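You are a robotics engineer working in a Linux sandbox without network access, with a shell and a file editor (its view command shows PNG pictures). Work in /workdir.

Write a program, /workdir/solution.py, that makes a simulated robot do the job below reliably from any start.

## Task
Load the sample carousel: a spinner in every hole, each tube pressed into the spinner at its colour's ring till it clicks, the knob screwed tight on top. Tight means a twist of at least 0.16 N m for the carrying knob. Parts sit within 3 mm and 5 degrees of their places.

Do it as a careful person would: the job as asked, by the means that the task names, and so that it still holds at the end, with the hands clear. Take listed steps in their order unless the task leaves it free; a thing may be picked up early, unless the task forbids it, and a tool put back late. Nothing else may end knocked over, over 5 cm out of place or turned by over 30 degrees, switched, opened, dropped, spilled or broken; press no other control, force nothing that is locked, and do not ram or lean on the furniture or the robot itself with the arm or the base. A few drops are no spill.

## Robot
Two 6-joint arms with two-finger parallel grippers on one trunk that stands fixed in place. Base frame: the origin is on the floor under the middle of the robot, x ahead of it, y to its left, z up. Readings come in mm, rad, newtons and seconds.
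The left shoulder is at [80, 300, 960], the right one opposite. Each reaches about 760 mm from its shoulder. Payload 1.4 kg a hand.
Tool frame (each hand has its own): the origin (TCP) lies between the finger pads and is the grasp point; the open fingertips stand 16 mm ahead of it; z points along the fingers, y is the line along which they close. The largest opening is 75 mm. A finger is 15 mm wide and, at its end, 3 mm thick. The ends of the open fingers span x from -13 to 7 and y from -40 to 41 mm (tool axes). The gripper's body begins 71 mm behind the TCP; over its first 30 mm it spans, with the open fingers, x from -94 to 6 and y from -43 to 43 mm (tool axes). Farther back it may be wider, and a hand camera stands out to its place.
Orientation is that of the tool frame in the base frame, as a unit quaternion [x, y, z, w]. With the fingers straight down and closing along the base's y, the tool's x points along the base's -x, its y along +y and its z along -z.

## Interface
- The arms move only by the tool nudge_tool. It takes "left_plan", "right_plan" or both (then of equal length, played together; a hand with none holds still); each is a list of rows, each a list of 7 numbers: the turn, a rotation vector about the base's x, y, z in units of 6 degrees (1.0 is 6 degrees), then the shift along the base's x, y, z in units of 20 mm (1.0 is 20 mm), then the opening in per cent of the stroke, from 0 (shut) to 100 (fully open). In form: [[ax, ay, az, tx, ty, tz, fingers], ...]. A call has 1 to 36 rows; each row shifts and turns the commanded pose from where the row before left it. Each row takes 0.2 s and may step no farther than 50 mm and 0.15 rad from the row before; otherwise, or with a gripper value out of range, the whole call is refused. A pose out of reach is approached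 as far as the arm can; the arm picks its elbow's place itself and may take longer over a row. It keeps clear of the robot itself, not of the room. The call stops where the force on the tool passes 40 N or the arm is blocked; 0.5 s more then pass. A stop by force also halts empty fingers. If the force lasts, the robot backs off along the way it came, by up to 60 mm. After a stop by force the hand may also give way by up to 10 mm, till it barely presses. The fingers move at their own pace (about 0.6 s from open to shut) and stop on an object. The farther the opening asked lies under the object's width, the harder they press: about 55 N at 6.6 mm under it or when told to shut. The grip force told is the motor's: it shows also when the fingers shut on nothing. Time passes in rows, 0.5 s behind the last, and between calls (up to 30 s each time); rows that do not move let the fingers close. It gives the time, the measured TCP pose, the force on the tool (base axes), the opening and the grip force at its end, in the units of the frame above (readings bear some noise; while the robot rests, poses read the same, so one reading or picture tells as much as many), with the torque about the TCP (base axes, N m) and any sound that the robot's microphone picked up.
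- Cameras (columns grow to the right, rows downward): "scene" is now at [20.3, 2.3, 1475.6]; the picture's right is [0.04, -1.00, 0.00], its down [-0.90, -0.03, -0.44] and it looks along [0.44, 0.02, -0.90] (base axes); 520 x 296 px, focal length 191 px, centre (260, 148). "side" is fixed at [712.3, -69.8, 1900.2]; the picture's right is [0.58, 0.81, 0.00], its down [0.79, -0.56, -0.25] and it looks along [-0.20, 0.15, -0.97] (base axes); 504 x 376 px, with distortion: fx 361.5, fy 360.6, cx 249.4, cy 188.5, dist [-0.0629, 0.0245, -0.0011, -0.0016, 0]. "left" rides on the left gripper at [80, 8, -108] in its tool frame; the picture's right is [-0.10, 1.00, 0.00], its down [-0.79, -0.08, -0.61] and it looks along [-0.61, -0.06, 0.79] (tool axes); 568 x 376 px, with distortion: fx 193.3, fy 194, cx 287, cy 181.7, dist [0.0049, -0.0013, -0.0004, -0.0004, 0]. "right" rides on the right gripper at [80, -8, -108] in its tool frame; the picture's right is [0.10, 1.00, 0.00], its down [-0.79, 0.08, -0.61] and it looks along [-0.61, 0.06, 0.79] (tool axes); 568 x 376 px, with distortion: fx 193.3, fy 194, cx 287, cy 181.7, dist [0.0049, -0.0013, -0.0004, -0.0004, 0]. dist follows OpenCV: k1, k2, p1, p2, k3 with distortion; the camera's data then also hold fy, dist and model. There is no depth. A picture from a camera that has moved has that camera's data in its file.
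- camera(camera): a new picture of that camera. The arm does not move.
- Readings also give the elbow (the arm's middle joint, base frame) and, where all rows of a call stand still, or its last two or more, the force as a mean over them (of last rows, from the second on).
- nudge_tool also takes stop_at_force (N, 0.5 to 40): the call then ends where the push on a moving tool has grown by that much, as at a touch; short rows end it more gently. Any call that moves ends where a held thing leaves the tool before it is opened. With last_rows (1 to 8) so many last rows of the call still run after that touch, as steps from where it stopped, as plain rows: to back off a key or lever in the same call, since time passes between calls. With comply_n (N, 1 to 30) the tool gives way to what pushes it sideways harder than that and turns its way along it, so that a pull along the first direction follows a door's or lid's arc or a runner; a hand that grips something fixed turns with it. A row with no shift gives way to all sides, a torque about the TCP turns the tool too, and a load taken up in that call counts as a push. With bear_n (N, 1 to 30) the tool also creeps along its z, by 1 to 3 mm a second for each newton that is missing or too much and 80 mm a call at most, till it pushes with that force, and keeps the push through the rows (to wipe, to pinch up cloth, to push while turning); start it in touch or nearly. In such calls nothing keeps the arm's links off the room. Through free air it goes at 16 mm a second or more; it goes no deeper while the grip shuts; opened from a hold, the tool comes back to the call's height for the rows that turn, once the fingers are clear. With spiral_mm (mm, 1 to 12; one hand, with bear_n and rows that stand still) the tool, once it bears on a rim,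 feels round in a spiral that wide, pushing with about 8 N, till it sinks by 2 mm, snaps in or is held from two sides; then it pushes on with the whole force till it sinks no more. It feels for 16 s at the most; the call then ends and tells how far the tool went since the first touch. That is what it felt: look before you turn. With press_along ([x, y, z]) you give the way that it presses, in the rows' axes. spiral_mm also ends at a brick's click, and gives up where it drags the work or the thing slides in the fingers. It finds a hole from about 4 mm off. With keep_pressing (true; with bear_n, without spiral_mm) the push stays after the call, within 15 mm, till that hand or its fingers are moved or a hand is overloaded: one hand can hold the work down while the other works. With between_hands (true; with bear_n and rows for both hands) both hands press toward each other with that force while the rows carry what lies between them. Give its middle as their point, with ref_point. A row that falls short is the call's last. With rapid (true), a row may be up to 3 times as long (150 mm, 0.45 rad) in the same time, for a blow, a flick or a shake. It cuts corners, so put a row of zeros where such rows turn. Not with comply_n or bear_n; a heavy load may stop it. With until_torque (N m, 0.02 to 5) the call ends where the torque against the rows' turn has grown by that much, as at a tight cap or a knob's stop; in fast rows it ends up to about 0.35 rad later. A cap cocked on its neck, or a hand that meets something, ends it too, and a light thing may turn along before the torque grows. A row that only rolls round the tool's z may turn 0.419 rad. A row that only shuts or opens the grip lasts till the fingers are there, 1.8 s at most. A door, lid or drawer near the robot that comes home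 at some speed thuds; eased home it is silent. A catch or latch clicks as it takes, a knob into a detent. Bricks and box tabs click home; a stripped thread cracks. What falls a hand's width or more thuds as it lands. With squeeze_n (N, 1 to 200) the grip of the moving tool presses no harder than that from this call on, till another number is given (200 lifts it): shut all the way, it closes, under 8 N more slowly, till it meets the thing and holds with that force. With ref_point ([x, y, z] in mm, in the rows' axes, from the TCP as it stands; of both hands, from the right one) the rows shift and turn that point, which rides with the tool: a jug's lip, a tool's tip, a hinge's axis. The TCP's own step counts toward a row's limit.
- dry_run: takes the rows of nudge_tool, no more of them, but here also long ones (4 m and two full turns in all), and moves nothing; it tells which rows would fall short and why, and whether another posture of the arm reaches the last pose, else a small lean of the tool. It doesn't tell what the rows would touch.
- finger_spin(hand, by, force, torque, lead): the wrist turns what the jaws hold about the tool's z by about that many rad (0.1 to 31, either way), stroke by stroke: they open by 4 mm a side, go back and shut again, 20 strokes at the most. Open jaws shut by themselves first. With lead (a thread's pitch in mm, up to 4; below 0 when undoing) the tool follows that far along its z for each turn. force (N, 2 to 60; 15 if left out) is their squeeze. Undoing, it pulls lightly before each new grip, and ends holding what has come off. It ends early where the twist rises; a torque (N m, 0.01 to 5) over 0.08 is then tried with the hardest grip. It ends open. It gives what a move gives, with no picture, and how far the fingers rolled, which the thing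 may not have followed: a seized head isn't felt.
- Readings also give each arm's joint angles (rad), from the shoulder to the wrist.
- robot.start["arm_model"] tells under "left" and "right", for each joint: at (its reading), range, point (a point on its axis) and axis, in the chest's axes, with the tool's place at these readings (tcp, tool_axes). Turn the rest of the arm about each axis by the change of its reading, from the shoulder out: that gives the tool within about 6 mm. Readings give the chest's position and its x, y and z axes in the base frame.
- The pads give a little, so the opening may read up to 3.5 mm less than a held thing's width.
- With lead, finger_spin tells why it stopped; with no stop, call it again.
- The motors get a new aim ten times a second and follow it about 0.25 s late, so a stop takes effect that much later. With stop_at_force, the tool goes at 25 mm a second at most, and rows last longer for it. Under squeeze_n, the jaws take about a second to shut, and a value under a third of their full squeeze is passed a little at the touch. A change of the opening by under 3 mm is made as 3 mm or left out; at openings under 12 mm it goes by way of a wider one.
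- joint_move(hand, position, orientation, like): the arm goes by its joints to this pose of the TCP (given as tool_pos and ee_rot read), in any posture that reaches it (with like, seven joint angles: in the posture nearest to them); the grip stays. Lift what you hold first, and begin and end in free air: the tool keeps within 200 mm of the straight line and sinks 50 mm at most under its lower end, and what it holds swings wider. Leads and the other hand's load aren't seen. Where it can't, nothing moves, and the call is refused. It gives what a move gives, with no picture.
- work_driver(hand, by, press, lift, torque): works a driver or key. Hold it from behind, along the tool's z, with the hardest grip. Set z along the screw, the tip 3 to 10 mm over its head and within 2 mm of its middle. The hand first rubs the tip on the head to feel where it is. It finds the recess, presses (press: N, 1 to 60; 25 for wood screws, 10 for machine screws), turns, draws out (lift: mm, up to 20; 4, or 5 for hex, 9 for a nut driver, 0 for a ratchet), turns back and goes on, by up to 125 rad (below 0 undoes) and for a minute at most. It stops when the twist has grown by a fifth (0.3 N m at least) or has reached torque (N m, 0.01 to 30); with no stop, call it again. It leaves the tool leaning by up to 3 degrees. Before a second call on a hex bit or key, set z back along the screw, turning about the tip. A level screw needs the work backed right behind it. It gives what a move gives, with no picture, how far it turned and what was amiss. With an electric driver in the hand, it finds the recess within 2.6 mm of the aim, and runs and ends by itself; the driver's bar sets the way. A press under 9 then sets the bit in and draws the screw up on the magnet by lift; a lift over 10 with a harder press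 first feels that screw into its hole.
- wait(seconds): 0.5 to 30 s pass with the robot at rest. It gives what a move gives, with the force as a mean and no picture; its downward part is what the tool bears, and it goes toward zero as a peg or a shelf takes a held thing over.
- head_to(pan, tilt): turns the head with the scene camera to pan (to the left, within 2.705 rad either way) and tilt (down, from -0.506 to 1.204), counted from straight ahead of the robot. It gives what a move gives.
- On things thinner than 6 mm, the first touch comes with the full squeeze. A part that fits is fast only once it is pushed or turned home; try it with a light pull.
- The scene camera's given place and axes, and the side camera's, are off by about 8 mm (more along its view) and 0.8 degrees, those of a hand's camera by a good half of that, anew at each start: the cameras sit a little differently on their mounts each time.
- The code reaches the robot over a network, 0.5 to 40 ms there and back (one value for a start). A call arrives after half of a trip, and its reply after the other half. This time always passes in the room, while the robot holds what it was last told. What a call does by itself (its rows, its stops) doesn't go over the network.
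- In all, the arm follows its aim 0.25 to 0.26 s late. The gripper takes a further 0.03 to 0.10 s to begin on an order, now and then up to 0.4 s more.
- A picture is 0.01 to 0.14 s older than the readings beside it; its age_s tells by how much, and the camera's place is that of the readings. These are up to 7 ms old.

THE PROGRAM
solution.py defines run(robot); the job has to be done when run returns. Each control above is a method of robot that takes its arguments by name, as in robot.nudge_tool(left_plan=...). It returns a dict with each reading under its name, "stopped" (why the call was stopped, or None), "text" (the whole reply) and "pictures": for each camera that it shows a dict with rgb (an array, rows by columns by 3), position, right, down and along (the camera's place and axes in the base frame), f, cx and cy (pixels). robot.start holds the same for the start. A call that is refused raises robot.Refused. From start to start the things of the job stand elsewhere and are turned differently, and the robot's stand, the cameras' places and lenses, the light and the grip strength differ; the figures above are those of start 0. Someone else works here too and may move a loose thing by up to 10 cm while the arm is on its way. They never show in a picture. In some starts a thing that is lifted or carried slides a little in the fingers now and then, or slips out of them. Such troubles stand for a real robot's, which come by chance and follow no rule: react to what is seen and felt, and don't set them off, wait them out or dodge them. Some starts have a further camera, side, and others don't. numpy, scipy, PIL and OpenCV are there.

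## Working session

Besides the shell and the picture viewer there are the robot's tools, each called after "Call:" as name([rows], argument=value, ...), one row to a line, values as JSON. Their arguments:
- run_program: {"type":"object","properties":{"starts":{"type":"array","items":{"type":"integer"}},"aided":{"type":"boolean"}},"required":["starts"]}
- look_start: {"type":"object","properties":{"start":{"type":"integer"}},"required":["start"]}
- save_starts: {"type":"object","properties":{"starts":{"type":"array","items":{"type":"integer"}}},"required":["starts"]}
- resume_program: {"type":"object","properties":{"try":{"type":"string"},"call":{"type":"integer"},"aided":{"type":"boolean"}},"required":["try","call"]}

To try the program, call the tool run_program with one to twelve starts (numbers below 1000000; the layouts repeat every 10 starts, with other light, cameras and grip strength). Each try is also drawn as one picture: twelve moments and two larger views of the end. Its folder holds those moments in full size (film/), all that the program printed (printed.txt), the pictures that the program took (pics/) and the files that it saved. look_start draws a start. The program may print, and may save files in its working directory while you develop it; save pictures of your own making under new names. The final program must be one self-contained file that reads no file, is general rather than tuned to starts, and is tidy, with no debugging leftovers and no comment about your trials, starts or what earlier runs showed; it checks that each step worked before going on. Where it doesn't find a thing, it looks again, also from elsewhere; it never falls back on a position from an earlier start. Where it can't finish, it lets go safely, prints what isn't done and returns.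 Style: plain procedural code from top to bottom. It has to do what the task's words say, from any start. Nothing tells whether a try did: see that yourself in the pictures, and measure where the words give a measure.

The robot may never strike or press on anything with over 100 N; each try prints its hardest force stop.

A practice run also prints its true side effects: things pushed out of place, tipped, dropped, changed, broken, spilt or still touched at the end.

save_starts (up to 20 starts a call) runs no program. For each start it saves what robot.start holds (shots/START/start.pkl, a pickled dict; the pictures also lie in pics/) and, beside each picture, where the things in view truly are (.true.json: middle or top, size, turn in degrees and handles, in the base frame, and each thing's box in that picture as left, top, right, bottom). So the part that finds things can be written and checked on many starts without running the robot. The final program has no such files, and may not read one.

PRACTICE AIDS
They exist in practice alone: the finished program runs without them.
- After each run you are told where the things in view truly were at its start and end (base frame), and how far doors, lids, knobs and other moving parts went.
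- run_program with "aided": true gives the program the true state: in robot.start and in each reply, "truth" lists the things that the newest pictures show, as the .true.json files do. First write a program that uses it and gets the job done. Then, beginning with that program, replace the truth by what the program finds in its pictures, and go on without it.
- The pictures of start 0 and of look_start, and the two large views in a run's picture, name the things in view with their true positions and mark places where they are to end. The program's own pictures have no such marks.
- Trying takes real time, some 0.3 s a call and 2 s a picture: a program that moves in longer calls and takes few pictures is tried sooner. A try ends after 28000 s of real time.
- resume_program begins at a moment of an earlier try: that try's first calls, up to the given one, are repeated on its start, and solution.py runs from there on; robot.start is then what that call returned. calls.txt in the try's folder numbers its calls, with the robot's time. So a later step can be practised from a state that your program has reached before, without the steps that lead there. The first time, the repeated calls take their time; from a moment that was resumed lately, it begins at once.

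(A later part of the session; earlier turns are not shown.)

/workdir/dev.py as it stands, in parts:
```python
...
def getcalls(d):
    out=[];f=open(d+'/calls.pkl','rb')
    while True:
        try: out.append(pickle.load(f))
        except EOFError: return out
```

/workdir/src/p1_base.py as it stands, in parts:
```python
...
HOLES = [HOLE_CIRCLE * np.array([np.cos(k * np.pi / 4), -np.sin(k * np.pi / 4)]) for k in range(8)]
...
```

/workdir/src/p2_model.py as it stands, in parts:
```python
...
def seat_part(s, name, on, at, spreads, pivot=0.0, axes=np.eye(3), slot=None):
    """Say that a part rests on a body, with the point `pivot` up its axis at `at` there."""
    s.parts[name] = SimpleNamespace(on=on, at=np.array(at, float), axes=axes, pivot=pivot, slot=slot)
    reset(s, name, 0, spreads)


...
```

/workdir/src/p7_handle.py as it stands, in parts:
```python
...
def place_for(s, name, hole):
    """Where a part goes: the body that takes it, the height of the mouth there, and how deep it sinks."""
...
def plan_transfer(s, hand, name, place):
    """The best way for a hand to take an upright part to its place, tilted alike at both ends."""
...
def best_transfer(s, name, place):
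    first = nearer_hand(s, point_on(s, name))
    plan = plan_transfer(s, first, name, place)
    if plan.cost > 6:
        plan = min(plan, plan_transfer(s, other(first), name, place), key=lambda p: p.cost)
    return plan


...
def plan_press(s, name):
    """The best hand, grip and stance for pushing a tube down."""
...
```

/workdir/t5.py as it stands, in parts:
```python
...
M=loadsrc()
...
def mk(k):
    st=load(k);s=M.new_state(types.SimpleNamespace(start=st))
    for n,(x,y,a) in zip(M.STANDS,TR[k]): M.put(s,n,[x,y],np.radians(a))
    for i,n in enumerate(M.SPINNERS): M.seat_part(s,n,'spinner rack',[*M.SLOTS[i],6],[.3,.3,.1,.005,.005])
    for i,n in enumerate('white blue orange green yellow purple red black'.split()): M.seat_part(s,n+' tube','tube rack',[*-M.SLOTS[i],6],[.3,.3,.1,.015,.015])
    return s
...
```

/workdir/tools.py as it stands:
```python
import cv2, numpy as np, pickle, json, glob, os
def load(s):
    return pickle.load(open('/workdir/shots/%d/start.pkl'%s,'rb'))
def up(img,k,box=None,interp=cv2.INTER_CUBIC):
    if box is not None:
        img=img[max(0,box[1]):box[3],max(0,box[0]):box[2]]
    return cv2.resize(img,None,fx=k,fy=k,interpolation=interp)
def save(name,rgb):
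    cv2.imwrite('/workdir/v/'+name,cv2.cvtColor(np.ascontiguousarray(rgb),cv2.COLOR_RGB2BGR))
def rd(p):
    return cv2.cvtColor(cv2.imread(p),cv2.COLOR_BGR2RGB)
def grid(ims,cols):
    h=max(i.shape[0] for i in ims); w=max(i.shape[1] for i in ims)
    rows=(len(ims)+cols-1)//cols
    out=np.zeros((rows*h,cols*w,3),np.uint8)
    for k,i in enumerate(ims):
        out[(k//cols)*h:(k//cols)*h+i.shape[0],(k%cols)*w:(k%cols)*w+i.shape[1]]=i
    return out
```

```bash
cd /workdir; grep -E "KNOB|RAMP|TEXT|Error" runs/019_start6/log.txt | cut -d']' -f2-
```

```text
 KNOB [ 0.58 -0.02  0.23] [634.22  14.94 159.41]
 RAMP None 0 cmd -3.0 az -2.9 T [-0.01  0.03  0.03] Tz@stud 0.025 F [ 3.8 -2.3 -0.9] 56.00 0.00 lead [-0.43 -2.41  1.29 -1.96 -1.02 -0.87] off [-4.69  4.18 -7.77]
 RAMP None 1 cmd -6.0 az -5.9 T [0.03 0.06 0.07] Tz@stud 0.069 F [ 4.6 -2.2 -0.2] 56.00 0.00 lead [-0.64 -2.51  1.41 -1.64 -1.28 -0.69] off [-4.52  2.44 -6.72]
 RAMP None 2 cmd -9.0 az -8.7 T [-0.02  0.07  0.02] Tz@stud 0.009 F [ 4.4 -2.3 -1.4] 56.00 0.10 lead [-0.47 -2.32  1.55 -2.   -1.27 -0.54] off [-3.65  4.34 -5.14]
 RAMP None 3 cmd -12.0 az -11.9 T [0.02 0.   0.03] Tz@stud 0.028 F [ 3.1 -2.3 -1.2] 56.00 0.10 lead [-0.47 -2.26  1.08 -1.67 -1.1  -0.79] off [-4.89  4.24 -6.96]
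 RAMP None 4 cmd -15.0 az -14.6 T [-0.03  0.05  0.03] Tz@stud 0.028 F [ 3.  -2.1 -1.6] 56.00 0.00 lead [-0.6  -2.26  1.08 -1.67 -1.5  -0.8 ] off [-4.9   4.1  -7.03]
 RAMP None 5 cmd -18.0 az -18.0 T [-0.01 -0.02  0.03] Tz@stud 0.035 F [-2.   0.5  0.5] 56.00 0.10 lead [-0.55  1.21 -0.36  0.11 -1.1  -0.92] off [-5.71  3.81 -8.62]
 RAMP None 6 cmd -21.0 az -21.0 T [-0.01 -0.01  0.06] Tz@stud 0.070 F [-2.6  0.8  0. ] 56.00 0.10 lead [-0.37  1.31 -0.65  0.38 -0.98 -0.88] off [-5.69  5.63 -9.03]
 RAMP None 7 cmd -24.0 az -23.8 T [-0.02 -0.01  0.05] Tz@stud 0.071 F [-4.   0.4  0.3] 56.00 0.10 lead [-0.47  1.63 -1.04  0.66 -1.24 -0.58] off [-6.35  5.83 -7.7 ]
 RAMP None 8 cmd -27.0 az -27.0 T [-0.04 -0.02  0.04] Tz@stud 0.048 F [-3.8  1.5 -0.7] 56.00 0.00 lead [-0.56  1.67 -1.19  1.29 -1.14 -0.65] off [-6.22  4.48 -6.19]
 RAMP None 9 cmd -30.0 az -30.0 T [-0.05 -0.01  0.07] Tz@stud 0.082 F [-3.8  1.1 -1.5] 56.00 0.10 lead [-0.5   1.69 -1.48  1.63 -1.06 -0.69] off [-5.79  4.77 -6.32]
 KNOB [ 0.55 -0.08  0.34] [634.33  14.79 159.26]
 RAMP 10 0 cmd -3.0 az -2.9 T [0.   0.05 0.27] Tz@stud 0.273 F [ 5.6 -3.8 -0.7] 34.90 11.50 lead [-0.71 -2.39  1.54 -0.67 -1.44 -1.17] off [-2.36  1.1  -0.71]
 RAMP 10 1 cmd -6.0 az -5.4 T [-0.05  0.05  0.36] Tz@stud 0.360 F [ 5.6 -3.1  0.8] 35.20 12.20 lead [-0.81 -2.31  1.35 -0.61 -2.   -1.53] off [-2.83  1.65 -1.05]
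 RAMP 10 2 cmd -9.0 az -8.4 T [-0.01  0.03  0.32] Tz@stud 0.324 F [ 2.6 -2.8 -0.2] 35.20 12.80 lead [-0.81 -2.11  1.3  -0.96 -2.01 -1.35] off [-3.33  2.14 -0.83]
 RAMP 10 3 cmd -12.0 az -11.5 T [0.02 0.04 0.32] Tz@stud 0.321 F [ 3.7 -3.1  0.3] 35.20 12.90 lead [-0.76 -2.04  0.87 -0.38 -1.9  -1.33] off [-3.58  2.64 -1.37]
 RAMP 10 4 cmd -15.0 az -14.4 T [-0.01  0.03  0.26] Tz@stud 0.258 F [ 4.  -2.8  0.1] 35.20 13.00 lead [-0.77 -2.04  0.87 -0.38 -1.97 -1.13] off [-3.36  2.86 -1.47]
 RAMP 10 5 cmd -18.0 az -17.6 T [-0.06 -0.02  0.26] Tz@stud 0.269 F [-4.2  0.7  0.2] 35.20 12.50 lead [-0.72  1.61 -1.18  1.93 -1.7  -1.28] off [-3.92  2.8  -3.86]
 RAMP 10 6 cmd -21.0 az -20.8 T [-0.08 -0.01  0.25] Tz@stud 0.265 F [-5.   1.  -0.1] 34.90 12.20 lead [-0.61  1.83 -0.92  0.95 -1.47 -1.1 ] off [-4.16  3.8  -3.25]
 RAMP 10 7 cmd -24.0 az -23.8 T [-0.04 -0.06  0.26] Tz@stud 0.277 F [-5.4  1.1  1. ] 34.90 12.00 lead [-0.59  1.87 -1.16  1.17 -1.45 -1.22] off [-4.46  4.   -3.82]
 RAMP 10 8 cmd -27.0 az -26.2 T [-0.02  0.03  0.33] Tz@stud 0.341 F [-2.8  0.1  0.7] 34.90 12.40 lead [-0.73  1.87 -1.13  1.04 -2.16 -1.36] off [-3.43  3.98 -3.91]
 RAMP 10 9 cmd -30.0 az -29.1 T [-0.05  0.    0.39] Tz@stud 0.404 F [-3.8 -0.6 -0.2] 35.20 12.70 lead [-0.79  1.79 -1.28  1.63 -2.27 -1.49] off [-2.89  3.3  -3.93]
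 KNOB [ 0.55 -0.13  0.42] [634.46  14.64 159.26]
 RAMP 22 0 cmd -3.0 az -2.1 T [0.   0.09 0.45] Tz@stud 0.448 F [ 6.9 -4.7  0. ] 34.60 21.90 lead [-0.79 -2.55  1.56 -0.45 -2.28 -1.24] off [-0.96  0.98 -0.15]
 RAMP 22 1 cmd -6.0 az -4.8 T [0.05 0.11 0.52] Tz@stud 0.519 F [ 6.2 -5.1 -1.5] 34.60 22.20 lead [-0.83 -2.48  1.52 -0.58 -2.54 -1.72] off [-1.22  1.19 -0.39]
 RAMP 22 2 cmd -9.0 az -7.9 T [0.02 0.1  0.49] Tz@stud 0.494 F [ 2.8 -4.2 -0.3] 34.90 23.40 lead [-0.81 -2.3   1.38 -0.88 -2.47 -1.67] off [-2.01  1.62 -0.91]
 RAMP 22 3 cmd -12.0 az -10.4 T [0.03 0.07 0.48] Tz@stud 0.480 F [ 4.5 -4.3  0.2] 34.90 23.70 lead [-0.92 -2.07  1.09 -0.67 -2.98 -1.49] off [-2.37  2.26 -0.06]
 RAMP 22 4 cmd -15.0 az -13.6 T [ 0.01 -0.02  0.53] Tz@stud 0.532 F [ 1.3 -1.7 -0.6] 34.90 23.70 lead [-0.92 -2.07  1.09 -0.73 -2.86 -1.7 ] off [-2.47  1.79 -0.48]
 RAMP 22 5 cmd -18.0 az -17.1 T [-0.09 -0.04  0.41] Tz@stud 0.417 F [-4.3  0.7 -0.2] 34.90 23.40 lead [-0.75  1.54 -0.83  0.78 -2.23 -1.52] off [-2.5   2.11 -2.96]
 RAMP 22 6 cmd -21.0 az -20.1 T [0.05 0.03 0.36] Tz@stud 0.366 F [-3.1 -0.3 -0.1] 34.60 22.50 lead [-0.73  1.46 -0.77  1.11 -2.22 -1.35] off [-1.57  1.94 -2.28]
 RAMP 22 7 cmd -24.0 az -22.6 T [-0.01  0.02  0.46] Tz@stud 0.467 F [-2.7 -0.6 -0.1] 34.60 22.10 lead [-0.83  1.37 -0.75  1.15 -2.76 -1.42] off [-0.93  2.21 -3.14]
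 RAMP 22 8 cmd -27.0 az -25.5 T [0.01 0.03 0.48] Tz@stud 0.486 F [-3.2 -1.3 -0.6] 34.60 21.80 lead [-0.9   1.41 -0.79  1.19 -2.89 -1.59] off [-0.96  1.58 -3.1 ]
 RAMP 22 9 cmd -30.0 az -28.3 T [-0.07 -0.02  0.58] Tz@stud 0.584 F [-3.  -1.2 -0.6] 34.60 22.20 lead [-1.01  1.48 -0.99  1.35 -3.21 -1.78] off [-0.73  0.99 -3.04]
 KNOB [ 0.54 -0.19  0.46] [634.63  14.43 159.05]
 RAMP 40 0 cmd -3.0 az -1.6 T [0.13 0.09 0.62] Tz@stud 0.614 F [ 5.8 -5.4 -1.7] 34.20 35.50 lead [-0.96 -2.56  1.77 -0.78 -2.94 -1.24] off [-0.07  1.06  2.86]
 KNOB [ 0.54 -0.22  0.54] [634.34  14.6  158.85]
 RAMP 40 0 cmd 4.5 az 3.8 T [-0.1  -0.19 -0.36] Tz@stud -0.362 F [-4.4  3.7 -0.5] 34.20 34.50 lead [ 0.63  1.37 -0.59  0.56  1.65  1.11] off [ 0.69 -1.07  0.45]
 RAMP 40 1 cmd 9.0 az 7.9 T [-0.04  0.09 -0.31] Tz@stud -0.312 F [-3.8  3.6  0.8] 34.20 34.00 lead [ 0.72  1.61 -1.06  1.01  2.11  1.3 ] off [ 0.39 -0.86  0.62]
 RAMP 40 2 cmd 13.5 az 12.9 T [-0.03 -0.04 -0.25] Tz@stud -0.250 F [-3.6  3.2 -0.1] 34.20 34.10 lead [ 0.62  1.53 -0.92  0.94  1.56  1.21] off [ 0.49 -0.5   0.56]
 RAMP 40 3 cmd 18.0 az 17.9 T [-0.04 -0.09 -0.2 ] Tz@stud -0.204 F [-4.1  2.8  0.4] 34.20 34.30 lead [ 0.44  1.39 -0.52  0.5   0.88  0.76] off [ 0.12 -1.    0.76]
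 RAMP 40 4 cmd 22.5 az 22.7 T [-0.06 -0.14 -0.14] Tz@stud -0.144 F [-4.9  3.3 -0.3] 34.20 34.00 lead [ 0.39  1.21 -0.11  0.04  0.59  0.56] off [ 0.14 -0.96  0.58]
 RAMP 40 5 cmd 27.0 az 27.3 T [-0.07 -0.15 -0.09] Tz@stud -0.092 F [-4.2  4.2  0.8] 34.20 33.90 lead [ 0.41  1.24 -0.09 -0.02  0.55  0.36] off [ 0.13 -0.59  1.  ]
 RAMP 40 6 cmd 31.5 az 31.3 T [-0.09  0.04 -0.07] Tz@stud -0.073 F [-5.8  4.1  0.6] 34.20 34.00 lead [ 0.45  1.67 -1.15  1.32  0.9   1.01] off [-0.04 -0.43  1.45]
 RAMP 40 7 cmd 36.0 az 36.4 T [-0.04 -0.18 -0.08] Tz@stud -0.082 F [-4.5  4.8 -0.2] 34.20 33.80 lead [ 0.39  1.18 -0.14  0.08  0.35  0.36] off [-0.36 -0.08  0.71]
 RAMP 40 8 cmd 40.5 az 41.5 T [-0.02 -0.05 -0.06] Tz@stud -0.058 F [-3.9  4.   0.9] 34.20 33.40 lead [ 0.39  0.27  1.91 -1.62 -0.19 -0.22] off [-0.15  0.71  1.65]
 RAMP 40 9 cmd 45.0 az 45.3 T [ 0.18 -0.09 -0.07] Tz@stud -0.077 F [ 0.6  2.2 -0.2] 34.20 34.00 lead [ 0.53  3.61 -5.7   2.98  0.66  0.87] off [-2.19  2.81 -3.04]
```

```bash
cd /workdir; cat t5.py; cat x4.py x5.py; cat sub.py
```

```text
from dev import *
M=loadsrc()
TR={0:((583,21,157),(503,269,106),(446,-217,107)),1:((629,33,159),(544,279,99),(470,-234,81)),2:((611,26,159),(446,291,111),(493,-218,84)),3:((571,79,153),(461,318,51),(491,-178,84)),4:((616,48,155),(509,321,111),(488,-251,100)),6:((628,22,162),(482,320,111),(519,-218,84)),7:((589,31,159),(461,300,84),(473,-250,125)),8:((584,59,156),(485,288,100),(433,-212,122)),9:((364,433,200),(200,642,121),(462,172,112))}
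def mk(k):
    st=load(k);s=M.new_state(types.SimpleNamespace(start=st))
    for n,(x,y,a) in zip(M.STANDS,TR[k]): M.put(s,n,[x,y],np.radians(a))
    for i,n in enumerate(M.SPINNERS): M.seat_part(s,n,'spinner rack',[*M.SLOTS[i],6],[.3,.3,.1,.005,.005])
    for i,n in enumerate('white blue orange green yellow purple red black'.split()): M.seat_part(s,n+' tube','tube rack',[*-M.SLOTS[i],6],[.3,.3,.1,.015,.015])
    return s
if __name__=='__main__':
 for k in (0,1,6,9):
    s=mk(k);base=s.arms['left'].points[0];out=[];t=time.time()
    for _ in range(8):
        left=[n for n in M.SPINNERS if s.parts[n].on!='carousel']
        name=min(left,key=lambda n:M.length_of(M.point_on(s,n)-base))
        hole=max((h for h in range(8) if not M.spinner_at(s,h)),key=lambda h:M.length_of(M.point_on(s,'carousel',0,M.HOLES[h])-base))
        pl=M.place_for(s,name,hole);p=M.best_transfer(s,name,pl)
        out.append('%s>%d %s c%.1f t%.0f d%.0f'%(name[-1],hole,p.hand[0],p.cost,p.tilt/M.DEG,p.depth))
        M.seat_part(s,name,pl.on,[*pl.at,pl.mouth],[.4,.4,3,.02,.02],pivot=pl.depth,slot=hole)
    print(k,' | '.join(out),'%.1fs'%(time.time()-t));out=[]
    for c in 'green white yellow blue purple orange red black'.split():
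        name=c+' tube';hole=list(M.COLOURS).index(c);pl=M.place_for(s,name,hole);p=M.best_transfer(s,name,pl)
        out.append('%s %s c%.1f t%.0f d%.0f'%(c,p.hand[0],p.cost,p.tilt/M.DEG,p.depth))
        M.seat_part(s,name,pl.on,[*pl.at,pl.mouth],[.4,.4,3,.02,.02],pivot=pl.depth,slot=hole)
    print(k,' | '.join(out),'%.1fs'%(time.time()-t))
def run(robot):
    s = resumed(robot, "/workdir/runs/009_start0/snap/0165_tubeheld.pkl")
    name, place, plan = "green tube", s.place, s.plan
    hand, watcher = plan.hand, other(plan.hand); arm = s.arms[hand]
    over = lambda rise: upright_at(s, hand, name, mouth_of(s, place) + rise * UP, plan.put)
    def tell(t):
        note(t, "est", point_on(s, name) - mouth_of(s, place), "F", s.now[hand + "_ft_force"], "T", s.now[hand + "_wrist_torque"], arm.opening)
        truth(s, watcher, "green")
    try:
        side = watch(s, hand, name, place, plan, [bearing(plan.put[:, 2])]); look(s, watcher)
        travel(s, hand, joints_for(s, hand, *over(HOVER)))
        loosen(s, name, [1, 0.1, 1, 0.003, 0.04])
        look(s, hand)
        line_up(s, name, place, plan)
        watch(s, hand, name, place, plan, [side])
        line_up(s, name, place, plan)
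        tell("lined")
        snapshot(s, "lined")
        lower_by_shoulder(s, hand, name, mouth_of(s, place), 14); tell("shoulder")
        snapshot(s, "entered")
        if (point_on(s, name) - mouth_of(s, place))[2] > -6: return
        for d in (30, 60, plan.depth):
            glide(s, hand, *over(-d), step=4, free=False); tell("glide %d" % d)
        snapshot(s, "deep")
        set_fingers(s, hand, 30); tell("released")
        take_readings(s, s.robot.wait(seconds=2)); tell("waited")
        truth(s, hand, "green")
        snapshot(s, "released")
    except Setback as e:
        print("SETBACK", e); note(_tb.format_exc())
def run(robot):
    s = resumed(robot, "/workdir/runs/011_start0/snap/0208_released.pkl")
    name, place, plan = "green tube", s.place, s.plan
    hand, watcher = plan.hand, other(plan.hand); arm = s.arms[hand]
    try:
        seat_part(s, name, place.on, [*place.at, place.mouth], [0.3, 0.3, 1, 0.01, 0.01], pivot=place.depth, slot=place.hole)
        glide(s, hand, true_tool(s, hand)[0] + 20 * UP)
        look(s, watcher)
        p = plan_press(s, name)
        note("PRESS", p.hand, p.cost, p.height, np.arccos(-p.rot[2, 2]) / DEG)
        hand = p.hand; watcher = other(hand); arm = s.arms[hand]
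        goal = joints_for(s, hand, point_on(s, name, TUBE_LEN + 30), p.rot)
        make_way(s, hand, [goal]); set_fingers(s, hand, 26)
        travel(s, hand, goal); look(s, hand)
        for k in range(3):
            glide(s, hand, point_on(s, name, p.height), p.rot, step=6); look(s, hand)
            miss = point_on(s, name, p.height) - true_tool(s, hand)[0]
            note("miss", miss @ p.rot)
            if length_of(miss) < 2: break
        set_fingers(s, hand, 0, 30)
        note("gripped", arm.opening)
        snapshot(s, "gripped")
        q = arm.q.copy(); t0 = true_tool(s, hand)[0]
        for f in (0, 3, 6, 9, 12, 15, 18, 21, 24):
            heard = send(s, hand, list(np.linspace(arm.aim, push_aim(s, hand, q, f), 3)[1:]) + [push_aim(s, hand, q, f)] * 3)
            note("push", f, true_tool(s, hand)[0] - t0, (arm.q - q) / DEG, "F", s.now[hand + "_ft_force"], "T", s.now[hand + "_wrist_torque"], arm.opening)
            truth(s, hand, "green", "sample")
            if "click" in heard: break
        send(s, hand, list(np.linspace(arm.aim, push_aim(s, hand, q, 0), 6)[1:]) + [push_aim(s, hand, q, 0)] * 3)
        note("eased", true_tool(s, hand)[0] - t0, (arm.q - q) / DEG, "F", s.now[hand + "_ft_force"])
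        set_fingers(s, hand, 26)
        glide(s, hand, point_on(s, name, TUBE_LEN + 30), p.rot); truth(s, hand, "green", "sample")
        snapshot(s, "pressed")
    except Setback as e:
        print("SETBACK", e); note(_tb.format_exc())
def sub(f,a,b):
    p=open('/workdir/src/'+f).read();assert p.count(a)>=1,(f,a);open('/workdir/src/'+f,'w').write(p.replace(a,b))
def cut(f,a,b,new):
    "replace from marker a up to (not including) marker b"
    p=open('/workdir/src/'+f).read();i=p.index(a);j=p.index(b,i+1) if b else len(p);open('/workdir/src/'+f,'w').write(p[:i]+new+p[j:])
```

```bash
cd /workdir; sed -i 's/for k in (0,1,6,9):/for k in (map(int,sys.argv[1:])):/' t5.py; (timeout 500 python t5.py 0 1 2 3 4 > /tmp/a.txt &  timeout 500 python t5.py 6 7 8 9 > /tmp/b.txt; wait); cat /tmp/a.txt /tmp/b.txt
```

```text
0 8>4 l c0.8 t57 d23 | 7>5 l c0.9 t69 d39 | 6>3 l c0.7 t60 d39 | 4>6 l c0.3 t48 d39 | 5>2 l c0.3 t51 d39 | 3>7 l c0.4 t48 d39 | 2>1 l c0.4 t48 d39 | 1>0 l c0.3 t51 d39 2.3s
0 green r c2.2 t72 d74 | white r c0.9 t72 d123 | yellow r c1.8 t72 d90 | blue r c0.5 t63 d123 | purple r c0.5 t57 d123 | orange r c0.5 t51 d123 | red r c0.5 t54 d123 | black r c0.5 t51 d123 4.8s
1 8>4 l c2.1 t63 d12 | 7>5 l c1.3 t60 d12 | 6>3 l c0.9 t69 d45 | 5>6 l c0.3 t54 d39 | 4>2 l c0.3 t51 d39 | 3>7 l c0.4 t48 d39 | 2>1 l c0.4 t45 d39 | 1>0 l c0.3 t51 d39 2.2s
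1 green r c4.1 t84 d41 | white r c1.8 t87 d123 | yellow r c3.0 t81 d57 | blue r c0.6 t72 d123 | purple r c0.7 t69 d123 | orange r c0.5 t57 d123 | red r c0.5 t60 d123 | black r c0.5 t54 d123 4.3s
2 8>4 l c1.7 t60 d18 | 7>5 l c1.2 t60 d12 | 6>3 l c0.9 t66 d39 | 4>6 l c0.4 t51 d39 | 5>2 l c0.3 t51 d39 | 3>7 l c0.4 t45 d39 | 2>1 l c0.4 t45 d39 | 1>0 l c0.3 t51 d39 2.1s
2 green r c3.0 t81 d41 | white r c0.9 t81 d123 | yellow r c2.5 t78 d57 | blue r c0.5 t69 d123 | purple r c0.7 t63 d123 | orange r c0.5 t54 d123 | red r c0.5 t57 d123 | black r c0.5 t51 d123 4.1s
3 5>4 l c0.6 t51 d34 | 6>3 l c0.7 t48 d28 | 1>5 l c0.7 t57 d39 | 7>2 l c0.3 t48 d39 | 2>6 l c0.3 t48 d39 | 8>1 l c0.3 t51 d39 | 3>7 l c0.3 t48 d39 | 4>0 l c0.3 t51 d39 2.1s
3 green r c2.6 t78 d57 | white r c0.7 t75 d123 | yellow r c2.6 t78 d57 | blue r c0.6 t69 d123 | purple r c0.7 t60 d123 | orange r c0.5 t51 d123 | red r c0.5 t60 d123 | black r c0.5 t51 d123 4.2s
4 8>4 l c1.1 t60 d18 | 7>3 l c1.0 t69 d39 | 6>5 l c0.9 t69 d39 | 5>2 l c0.3 t54 d39 | 4>6 l c0.4 t48 d39 | 3>1 l c0.4 t48 d39 | 2>7 l c0.4 t45 d39 | 1>0 l c0.3 t51 d39 2.6s
4 green r c3.4 t84 d41 | white r c1.1 t81 d123 | yellow r c3.0 t84 d41 | blue r c0.6 t72 d123 | purple r c0.5 t66 d123 | orange r c0.5 t57 d123 | red r c0.5 t60 d123 | black r c0.5 t54 d123 5.1s
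6 8>4 l cinf t33 d12 | 7>5 l c1.6 t63 d12 | 6>3 l c0.9 t69 d39 | 5>6 l c0.3 t54 d39 | 4>2 l c0.4 t51 d39 | 3>7 l c0.4 t45 d39 | 2>1 l c0.4 t45 d39 | 1>0 l c0.3 t51 d39 2.6s
6 green r c3.4 t84 d41 | white r c1.9 t81 d74 | yellow r c2.6 t81 d57 | blue r c0.5 t69 d123 | purple r c0.7 t69 d123 | orange r c0.5 t57 d123 | red r c0.5 t60 d123 | black r c0.5 t54 d123 5.0s
7 6>4 l c0.9 t57 d23 | 5>5 l c0.9 t54 d18 | 7>3 l c0.7 t60 d39 | 8>6 l c0.3 t48 d39 | 2>2 l c0.4 t51 d39 | 1>7 l c0.3 t51 d39 | 3>1 l c0.3 t48 d39 | 4>0 l c0.3 t51 d39 2.7s
7 green r c2.3 t78 d57 | white r c1.2 t75 d123 | yellow r c1.9 t75 d74 | blue r c0.5 t63 d123 | purple r c0.5 t60 d123 | orange r c0.5 t51 d123 | red r c0.5 t54 d123 | black r c0.5 t51 d123 5.4s
8 8>4 l c0.6 t54 d28 | 7>5 l c0.7 t63 d39 | 6>3 l c0.7 t63 d39 | 5>6 l c0.3 t54 d39 | 4>2 l c0.3 t51 d39 | 3>7 l c0.4 t48 d39 | 2>1 l c0.4 t48 d39 | 1>0 l c0.3 t51 d39 2.9s
8 green r c2.7 t78 d57 | white r c1.2 t75 d123 | yellow r c2.5 t78 d57 | blue r c0.8 t66 d123 | purple r c0.5 t63 d123 | orange r c0.5 t54 d123 | red r c0.5 t57 d123 | black r c0.5 t51 d123 5.5s
9 5>4 l c0.4 t42 d39 | 6>3 l c0.4 t39 d39 | 1>5 l c0.5 t36 d39 | 7>2 l c0.4 t48 d39 | 2>6 l c0.4 t48 d39 | 8>1 l c0.3 t48 d39 | 3>7 l c0.3 t48 d39 | 4>0 l c0.3 t45 d39 2.8s
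9 green l c0.5 t33 d123 | white l c0.5 t51 d123 | yellow l c0.5 t51 d123 | blue l c0.5 t51 d123 | purple l c0.5 t51 d123 | orange l c0.5 t51 d123 | red l c0.5 t48 d123 | black l c0.5 t51 d123 6.4s
```

```bash
cd /workdir; cat > t15.py <<'E'
from t5 import *
for k,dx in ((6,0),(6,10),(6,25),(1,0),(1,20)):
    s=mk(k); s.x[s.index['carousel'][0]]+=dx
    for hole in (4,3,5):
        out=[]
        for hand in M.HANDS:
            ps=[(M.plan_transfer(s,hand,n,M.place_for(s,n,hole)),n) for n in M.SPINNERS]
            p,n=min(ps,key=lambda a:a[0].cost)
            out.append('%s %s c%.1f t%.0f d%.0f (%d ok)'%(hand,n,p.cost,p.tilt/M.DEG,p.depth,sum(a[0].cost<6 for a in ps)))
        print(k,dx,hole,' | '.join(out))
E
python t15.py
```

```text
6 0 4 left spinner 1 cinf t33 d12 (0 ok) | right spinner 5 c1.6 t69 d12 (3 ok)
6 0 3 left spinner 6 c0.9 t69 d39 (8 ok) | right spinner 1 cinf t33 d12 (0 ok)
6 0 5 left spinner 7 c1.6 t63 d12 (8 ok) | right spinner 5 c0.4 t57 d39 (3 ok)
6 10 4 left spinner 1 cinf t33 d12 (0 ok) | right spinner 5 c3.6 t69 d12 (2 ok)
6 10 3 left spinner 6 c1.0 t69 d39 (8 ok) | right spinner 1 cinf t33 d12 (0 ok)
6 10 5 left spinner 7 c2.2 t63 d12 (8 ok) | right spinner 5 c0.4 t60 d39 (3 ok)
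6 25 4 left spinner 1 cinf t33 d12 (0 ok) | right spinner 1 cinf t33 d12 (0 ok)
6 25 3 left spinner 6 c1.5 t69 d12 (8 ok) | right spinner 1 cinf t33 d12 (0 ok)
6 25 5 left spinner 1 cinf t33 d12 (0 ok) | right spinner 5 c0.4 t63 d39 (3 ok)
1 0 4 left spinner 8 c2.1 t63 d12 (8 ok) | right spinner 5 c1.7 t69 d12 (2 ok)
1 0 3 left spinner 8 c0.8 t69 d45 (8 ok) | right spinner 1 cinf t33 d12 (0 ok)
1 0 5 left spinner 8 c1.3 t60 d12 (8 ok) | right spinner 5 c0.4 t57 d39 (2 ok)
1 20 4 left spinner 1 cinf t33 d12 (0 ok) | right spinner 5 c6.3 t72 d12 (0 ok)
1 20 3 left spinner 8 c1.3 t69 d12 (8 ok) | right spinner 1 cinf t33 d12 (0 ok)
1 20 5 left spinner 1 cinf t33 d12 (0 ok) | right spinner 5 c0.4 t60 d39 (2 ok)
```

```bash
cd /workdir; cat > t16.py <<'E'
from t5 import *
for k,dx in ((6,10),(6,25),(6,40),(6,60)):
    s=mk(k); s.x[s.index['carousel'][0]]+=dx
    out=[]
    for via in (0,7,1):
      for hand in M.HANDS:
        n='spinner 1'
        M.seat_part(s,n,'carousel',[*M.HOLES[via],M.PLATE_Z],[.4,.4,3,.02,.02],pivot=M.STEM_LEN,slot=via)
        p=M.plan_transfer(s,hand,n,M.place_for(s,n,4))
        out.append('via %d %s c%.1f t%.0f d%.0f'%(via,hand[0],p.cost,p.tilt/M.DEG,p.depth))
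    print(k,dx,' | '.join(out)); out=[]
    for h,n in enumerate(M.SPINNERS): M.seat_part(s,n,'carousel',[*M.HOLES[h],M.PLATE_Z],[.4,.4,3,.02,.02],pivot=M.STEM_LEN,slot=h)
    for c in 'green white yellow'.split():
        name=c+' tube';hole=list(M.COLOURS).index(c);pl=M.place_for(s,name,hole);p=M.best_transfer(s,name,pl)
        M.seat_part(s,name,pl.on,[*pl.at,pl.mouth],[.4,.4,3,.02,.02],pivot=pl.depth,slot=hole)
        q=M.plan_press(s,name)
        out.append('%s %s c%.1f t%.0f d%.0f press %s %.1f h%.0f t%.0f'%(c,p.hand[0],p.cost,p.tilt/M.DEG,p.depth,q.hand[0],q.cost,q.height,np.arccos(-q.rot[2,2])/M.DEG))
    print('   ',' | '.join(out))
E
python t16.py
```

```text
6 10 via 0 l cinf t33 d12 | via 0 r c2.1 t84 d34 | via 7 l cinf t33 d12 | via 7 r c2.1 t84 d34 | via 1 l cinf t33 d12 | via 1 r c2.2 t84 d34
    green r c4.1 t87 d41 press l 0.8 h177 t63 | white r c2.3 t81 d74 press r 1.2 h177 t75 | yellow r c2.9 t81 d57 press l 0.7 h177 t51
6 25 via 0 l cinf t33 d12 | via 0 r c3.0 t87 d23 | via 7 l cinf t33 d12 | via 7 r c3.0 t87 d23 | via 1 l cinf t33 d12 | via 1 r c3.0 t87 d23
    green l c1.1 t87 d123 press l 0.9 h177 t72 | white r c3.2 t84 d41 press r 1.8 h177 t87 | yellow r c3.1 t87 d41 press l 0.7 h177 t54
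6 40 via 0 l cinf t33 d12 | via 0 r c5.9 t87 d23 | via 7 l cinf t33 d12 | via 7 r c5.8 t87 d23 | via 1 l cinf t33 d12 | via 1 r c5.9 t87 d23
    green l c2.6 t87 d57 press l 1.1 h177 t81 | white r c4.4 t90 d25 press l inf h152 t33 | yellow r c4.1 t90 d25 press l 0.7 h177 t57
6 60 via 0 l cinf t33 d12 | via 0 r cinf t33 d12 | via 7 l cinf t33 d12 | via 7 r cinf t33 d12 | via 1 l cinf t33 d12 | via 1 r cinf t33 d12
    green l c3.3 t90 d41 press l 1.7 h177 t84 | white r cinf t33 d25 press l inf h152 t33 | yellow l c0.6 t75 d123 press l 0.8 h177 t63
```

```bash
cd /workdir; python - <<'E'
from dev import *
for d in sorted(glob.glob('runs/01[2-5]*')):
    try: C=getcalls(d)
    except Exception as e: continue
    for n,name,kw,o in C:
        if 'heard' in o.get('text',''): print(d,n,name,[ (k,v) for k,v in o.items() if 'heard' in k or 'sound' in k]); t=o['text']; last=o
print(t); print(list(last))
c=[o for n,name,kw,o in C if name=='camera'][0]; print(c)
E
```

```text
runs/012_start0 226 nudge_tool [('heard', 'snap')]
clock: 406.0
left_tool_pos: [648.5, 45.0, 934.9]
left_ee_rot: [0.183, 0.881, -0.079, 0.43]
left_ft_force: [1.3, -1.5, 12.7]
left_mean force: [1.96, -0.89, 12.79]
left_wrist_torque: [0.08, 0.13, 0.03]
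left_opening: 6.8
left_grip_force: 42.5
left_joint angles: [0.415, 0.904, 0.0, 0.929, 0.405, 1.595, -0.005]
left_elbow: [268.1, 207.8, 1123.0]
right_tool_pos: [250.7, -299.4, 1034.7]
right_ee_rot: [0.003, 0.946, 0.003, 0.325]
right_ft_force: [-0.1, 0.1, -0.6]
right_mean force: [-0.64, -0.08, -0.17]
right_wrist_torque: [0.0, 0.02, -0.02]
right_opening: 30.4
right_grip_force: 0.1
right_joint angles: [-0.002, -0.731, 0.0, 2.157, 1.052, 1.567, 0.005]
right_elbow: [-96.0, -300.1, 1156.9]
left joints allow a turn about the tool's z of: [2.094, -2.094]
chest position: [-0.2, -0.2, 959.9]
chest axes: [[1.0, 0.0, 0.0003], [0.0, 1.0, 0.0], [-0.0003, 0.0, 1.0]]
head pan, tilt: [0.033, 0.955]
heard: snap
['stopped', 'text', 'clock', 'left_tool_pos', 'left_ee_rot', 'left_ft_force', 'left_mean force', 'left_wrist_torque', 'left_opening', 'left_grip_force', 'left_joint angles', 'left_elbow', 'right_tool_pos', 'right_ee_rot', 'right_ft_force', 'right_mean force', 'right_wrist_torque', 'right_opening', 'right_grip_force', 'right_joint angles', 'right_elbow', "left joints allow a turn about the tool's z of", 'chest position', 'chest axes', 'head pan, tilt', 'heard', 'truth']
{'stopped': None, 'text': 'taken', 'taken': ''}
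```

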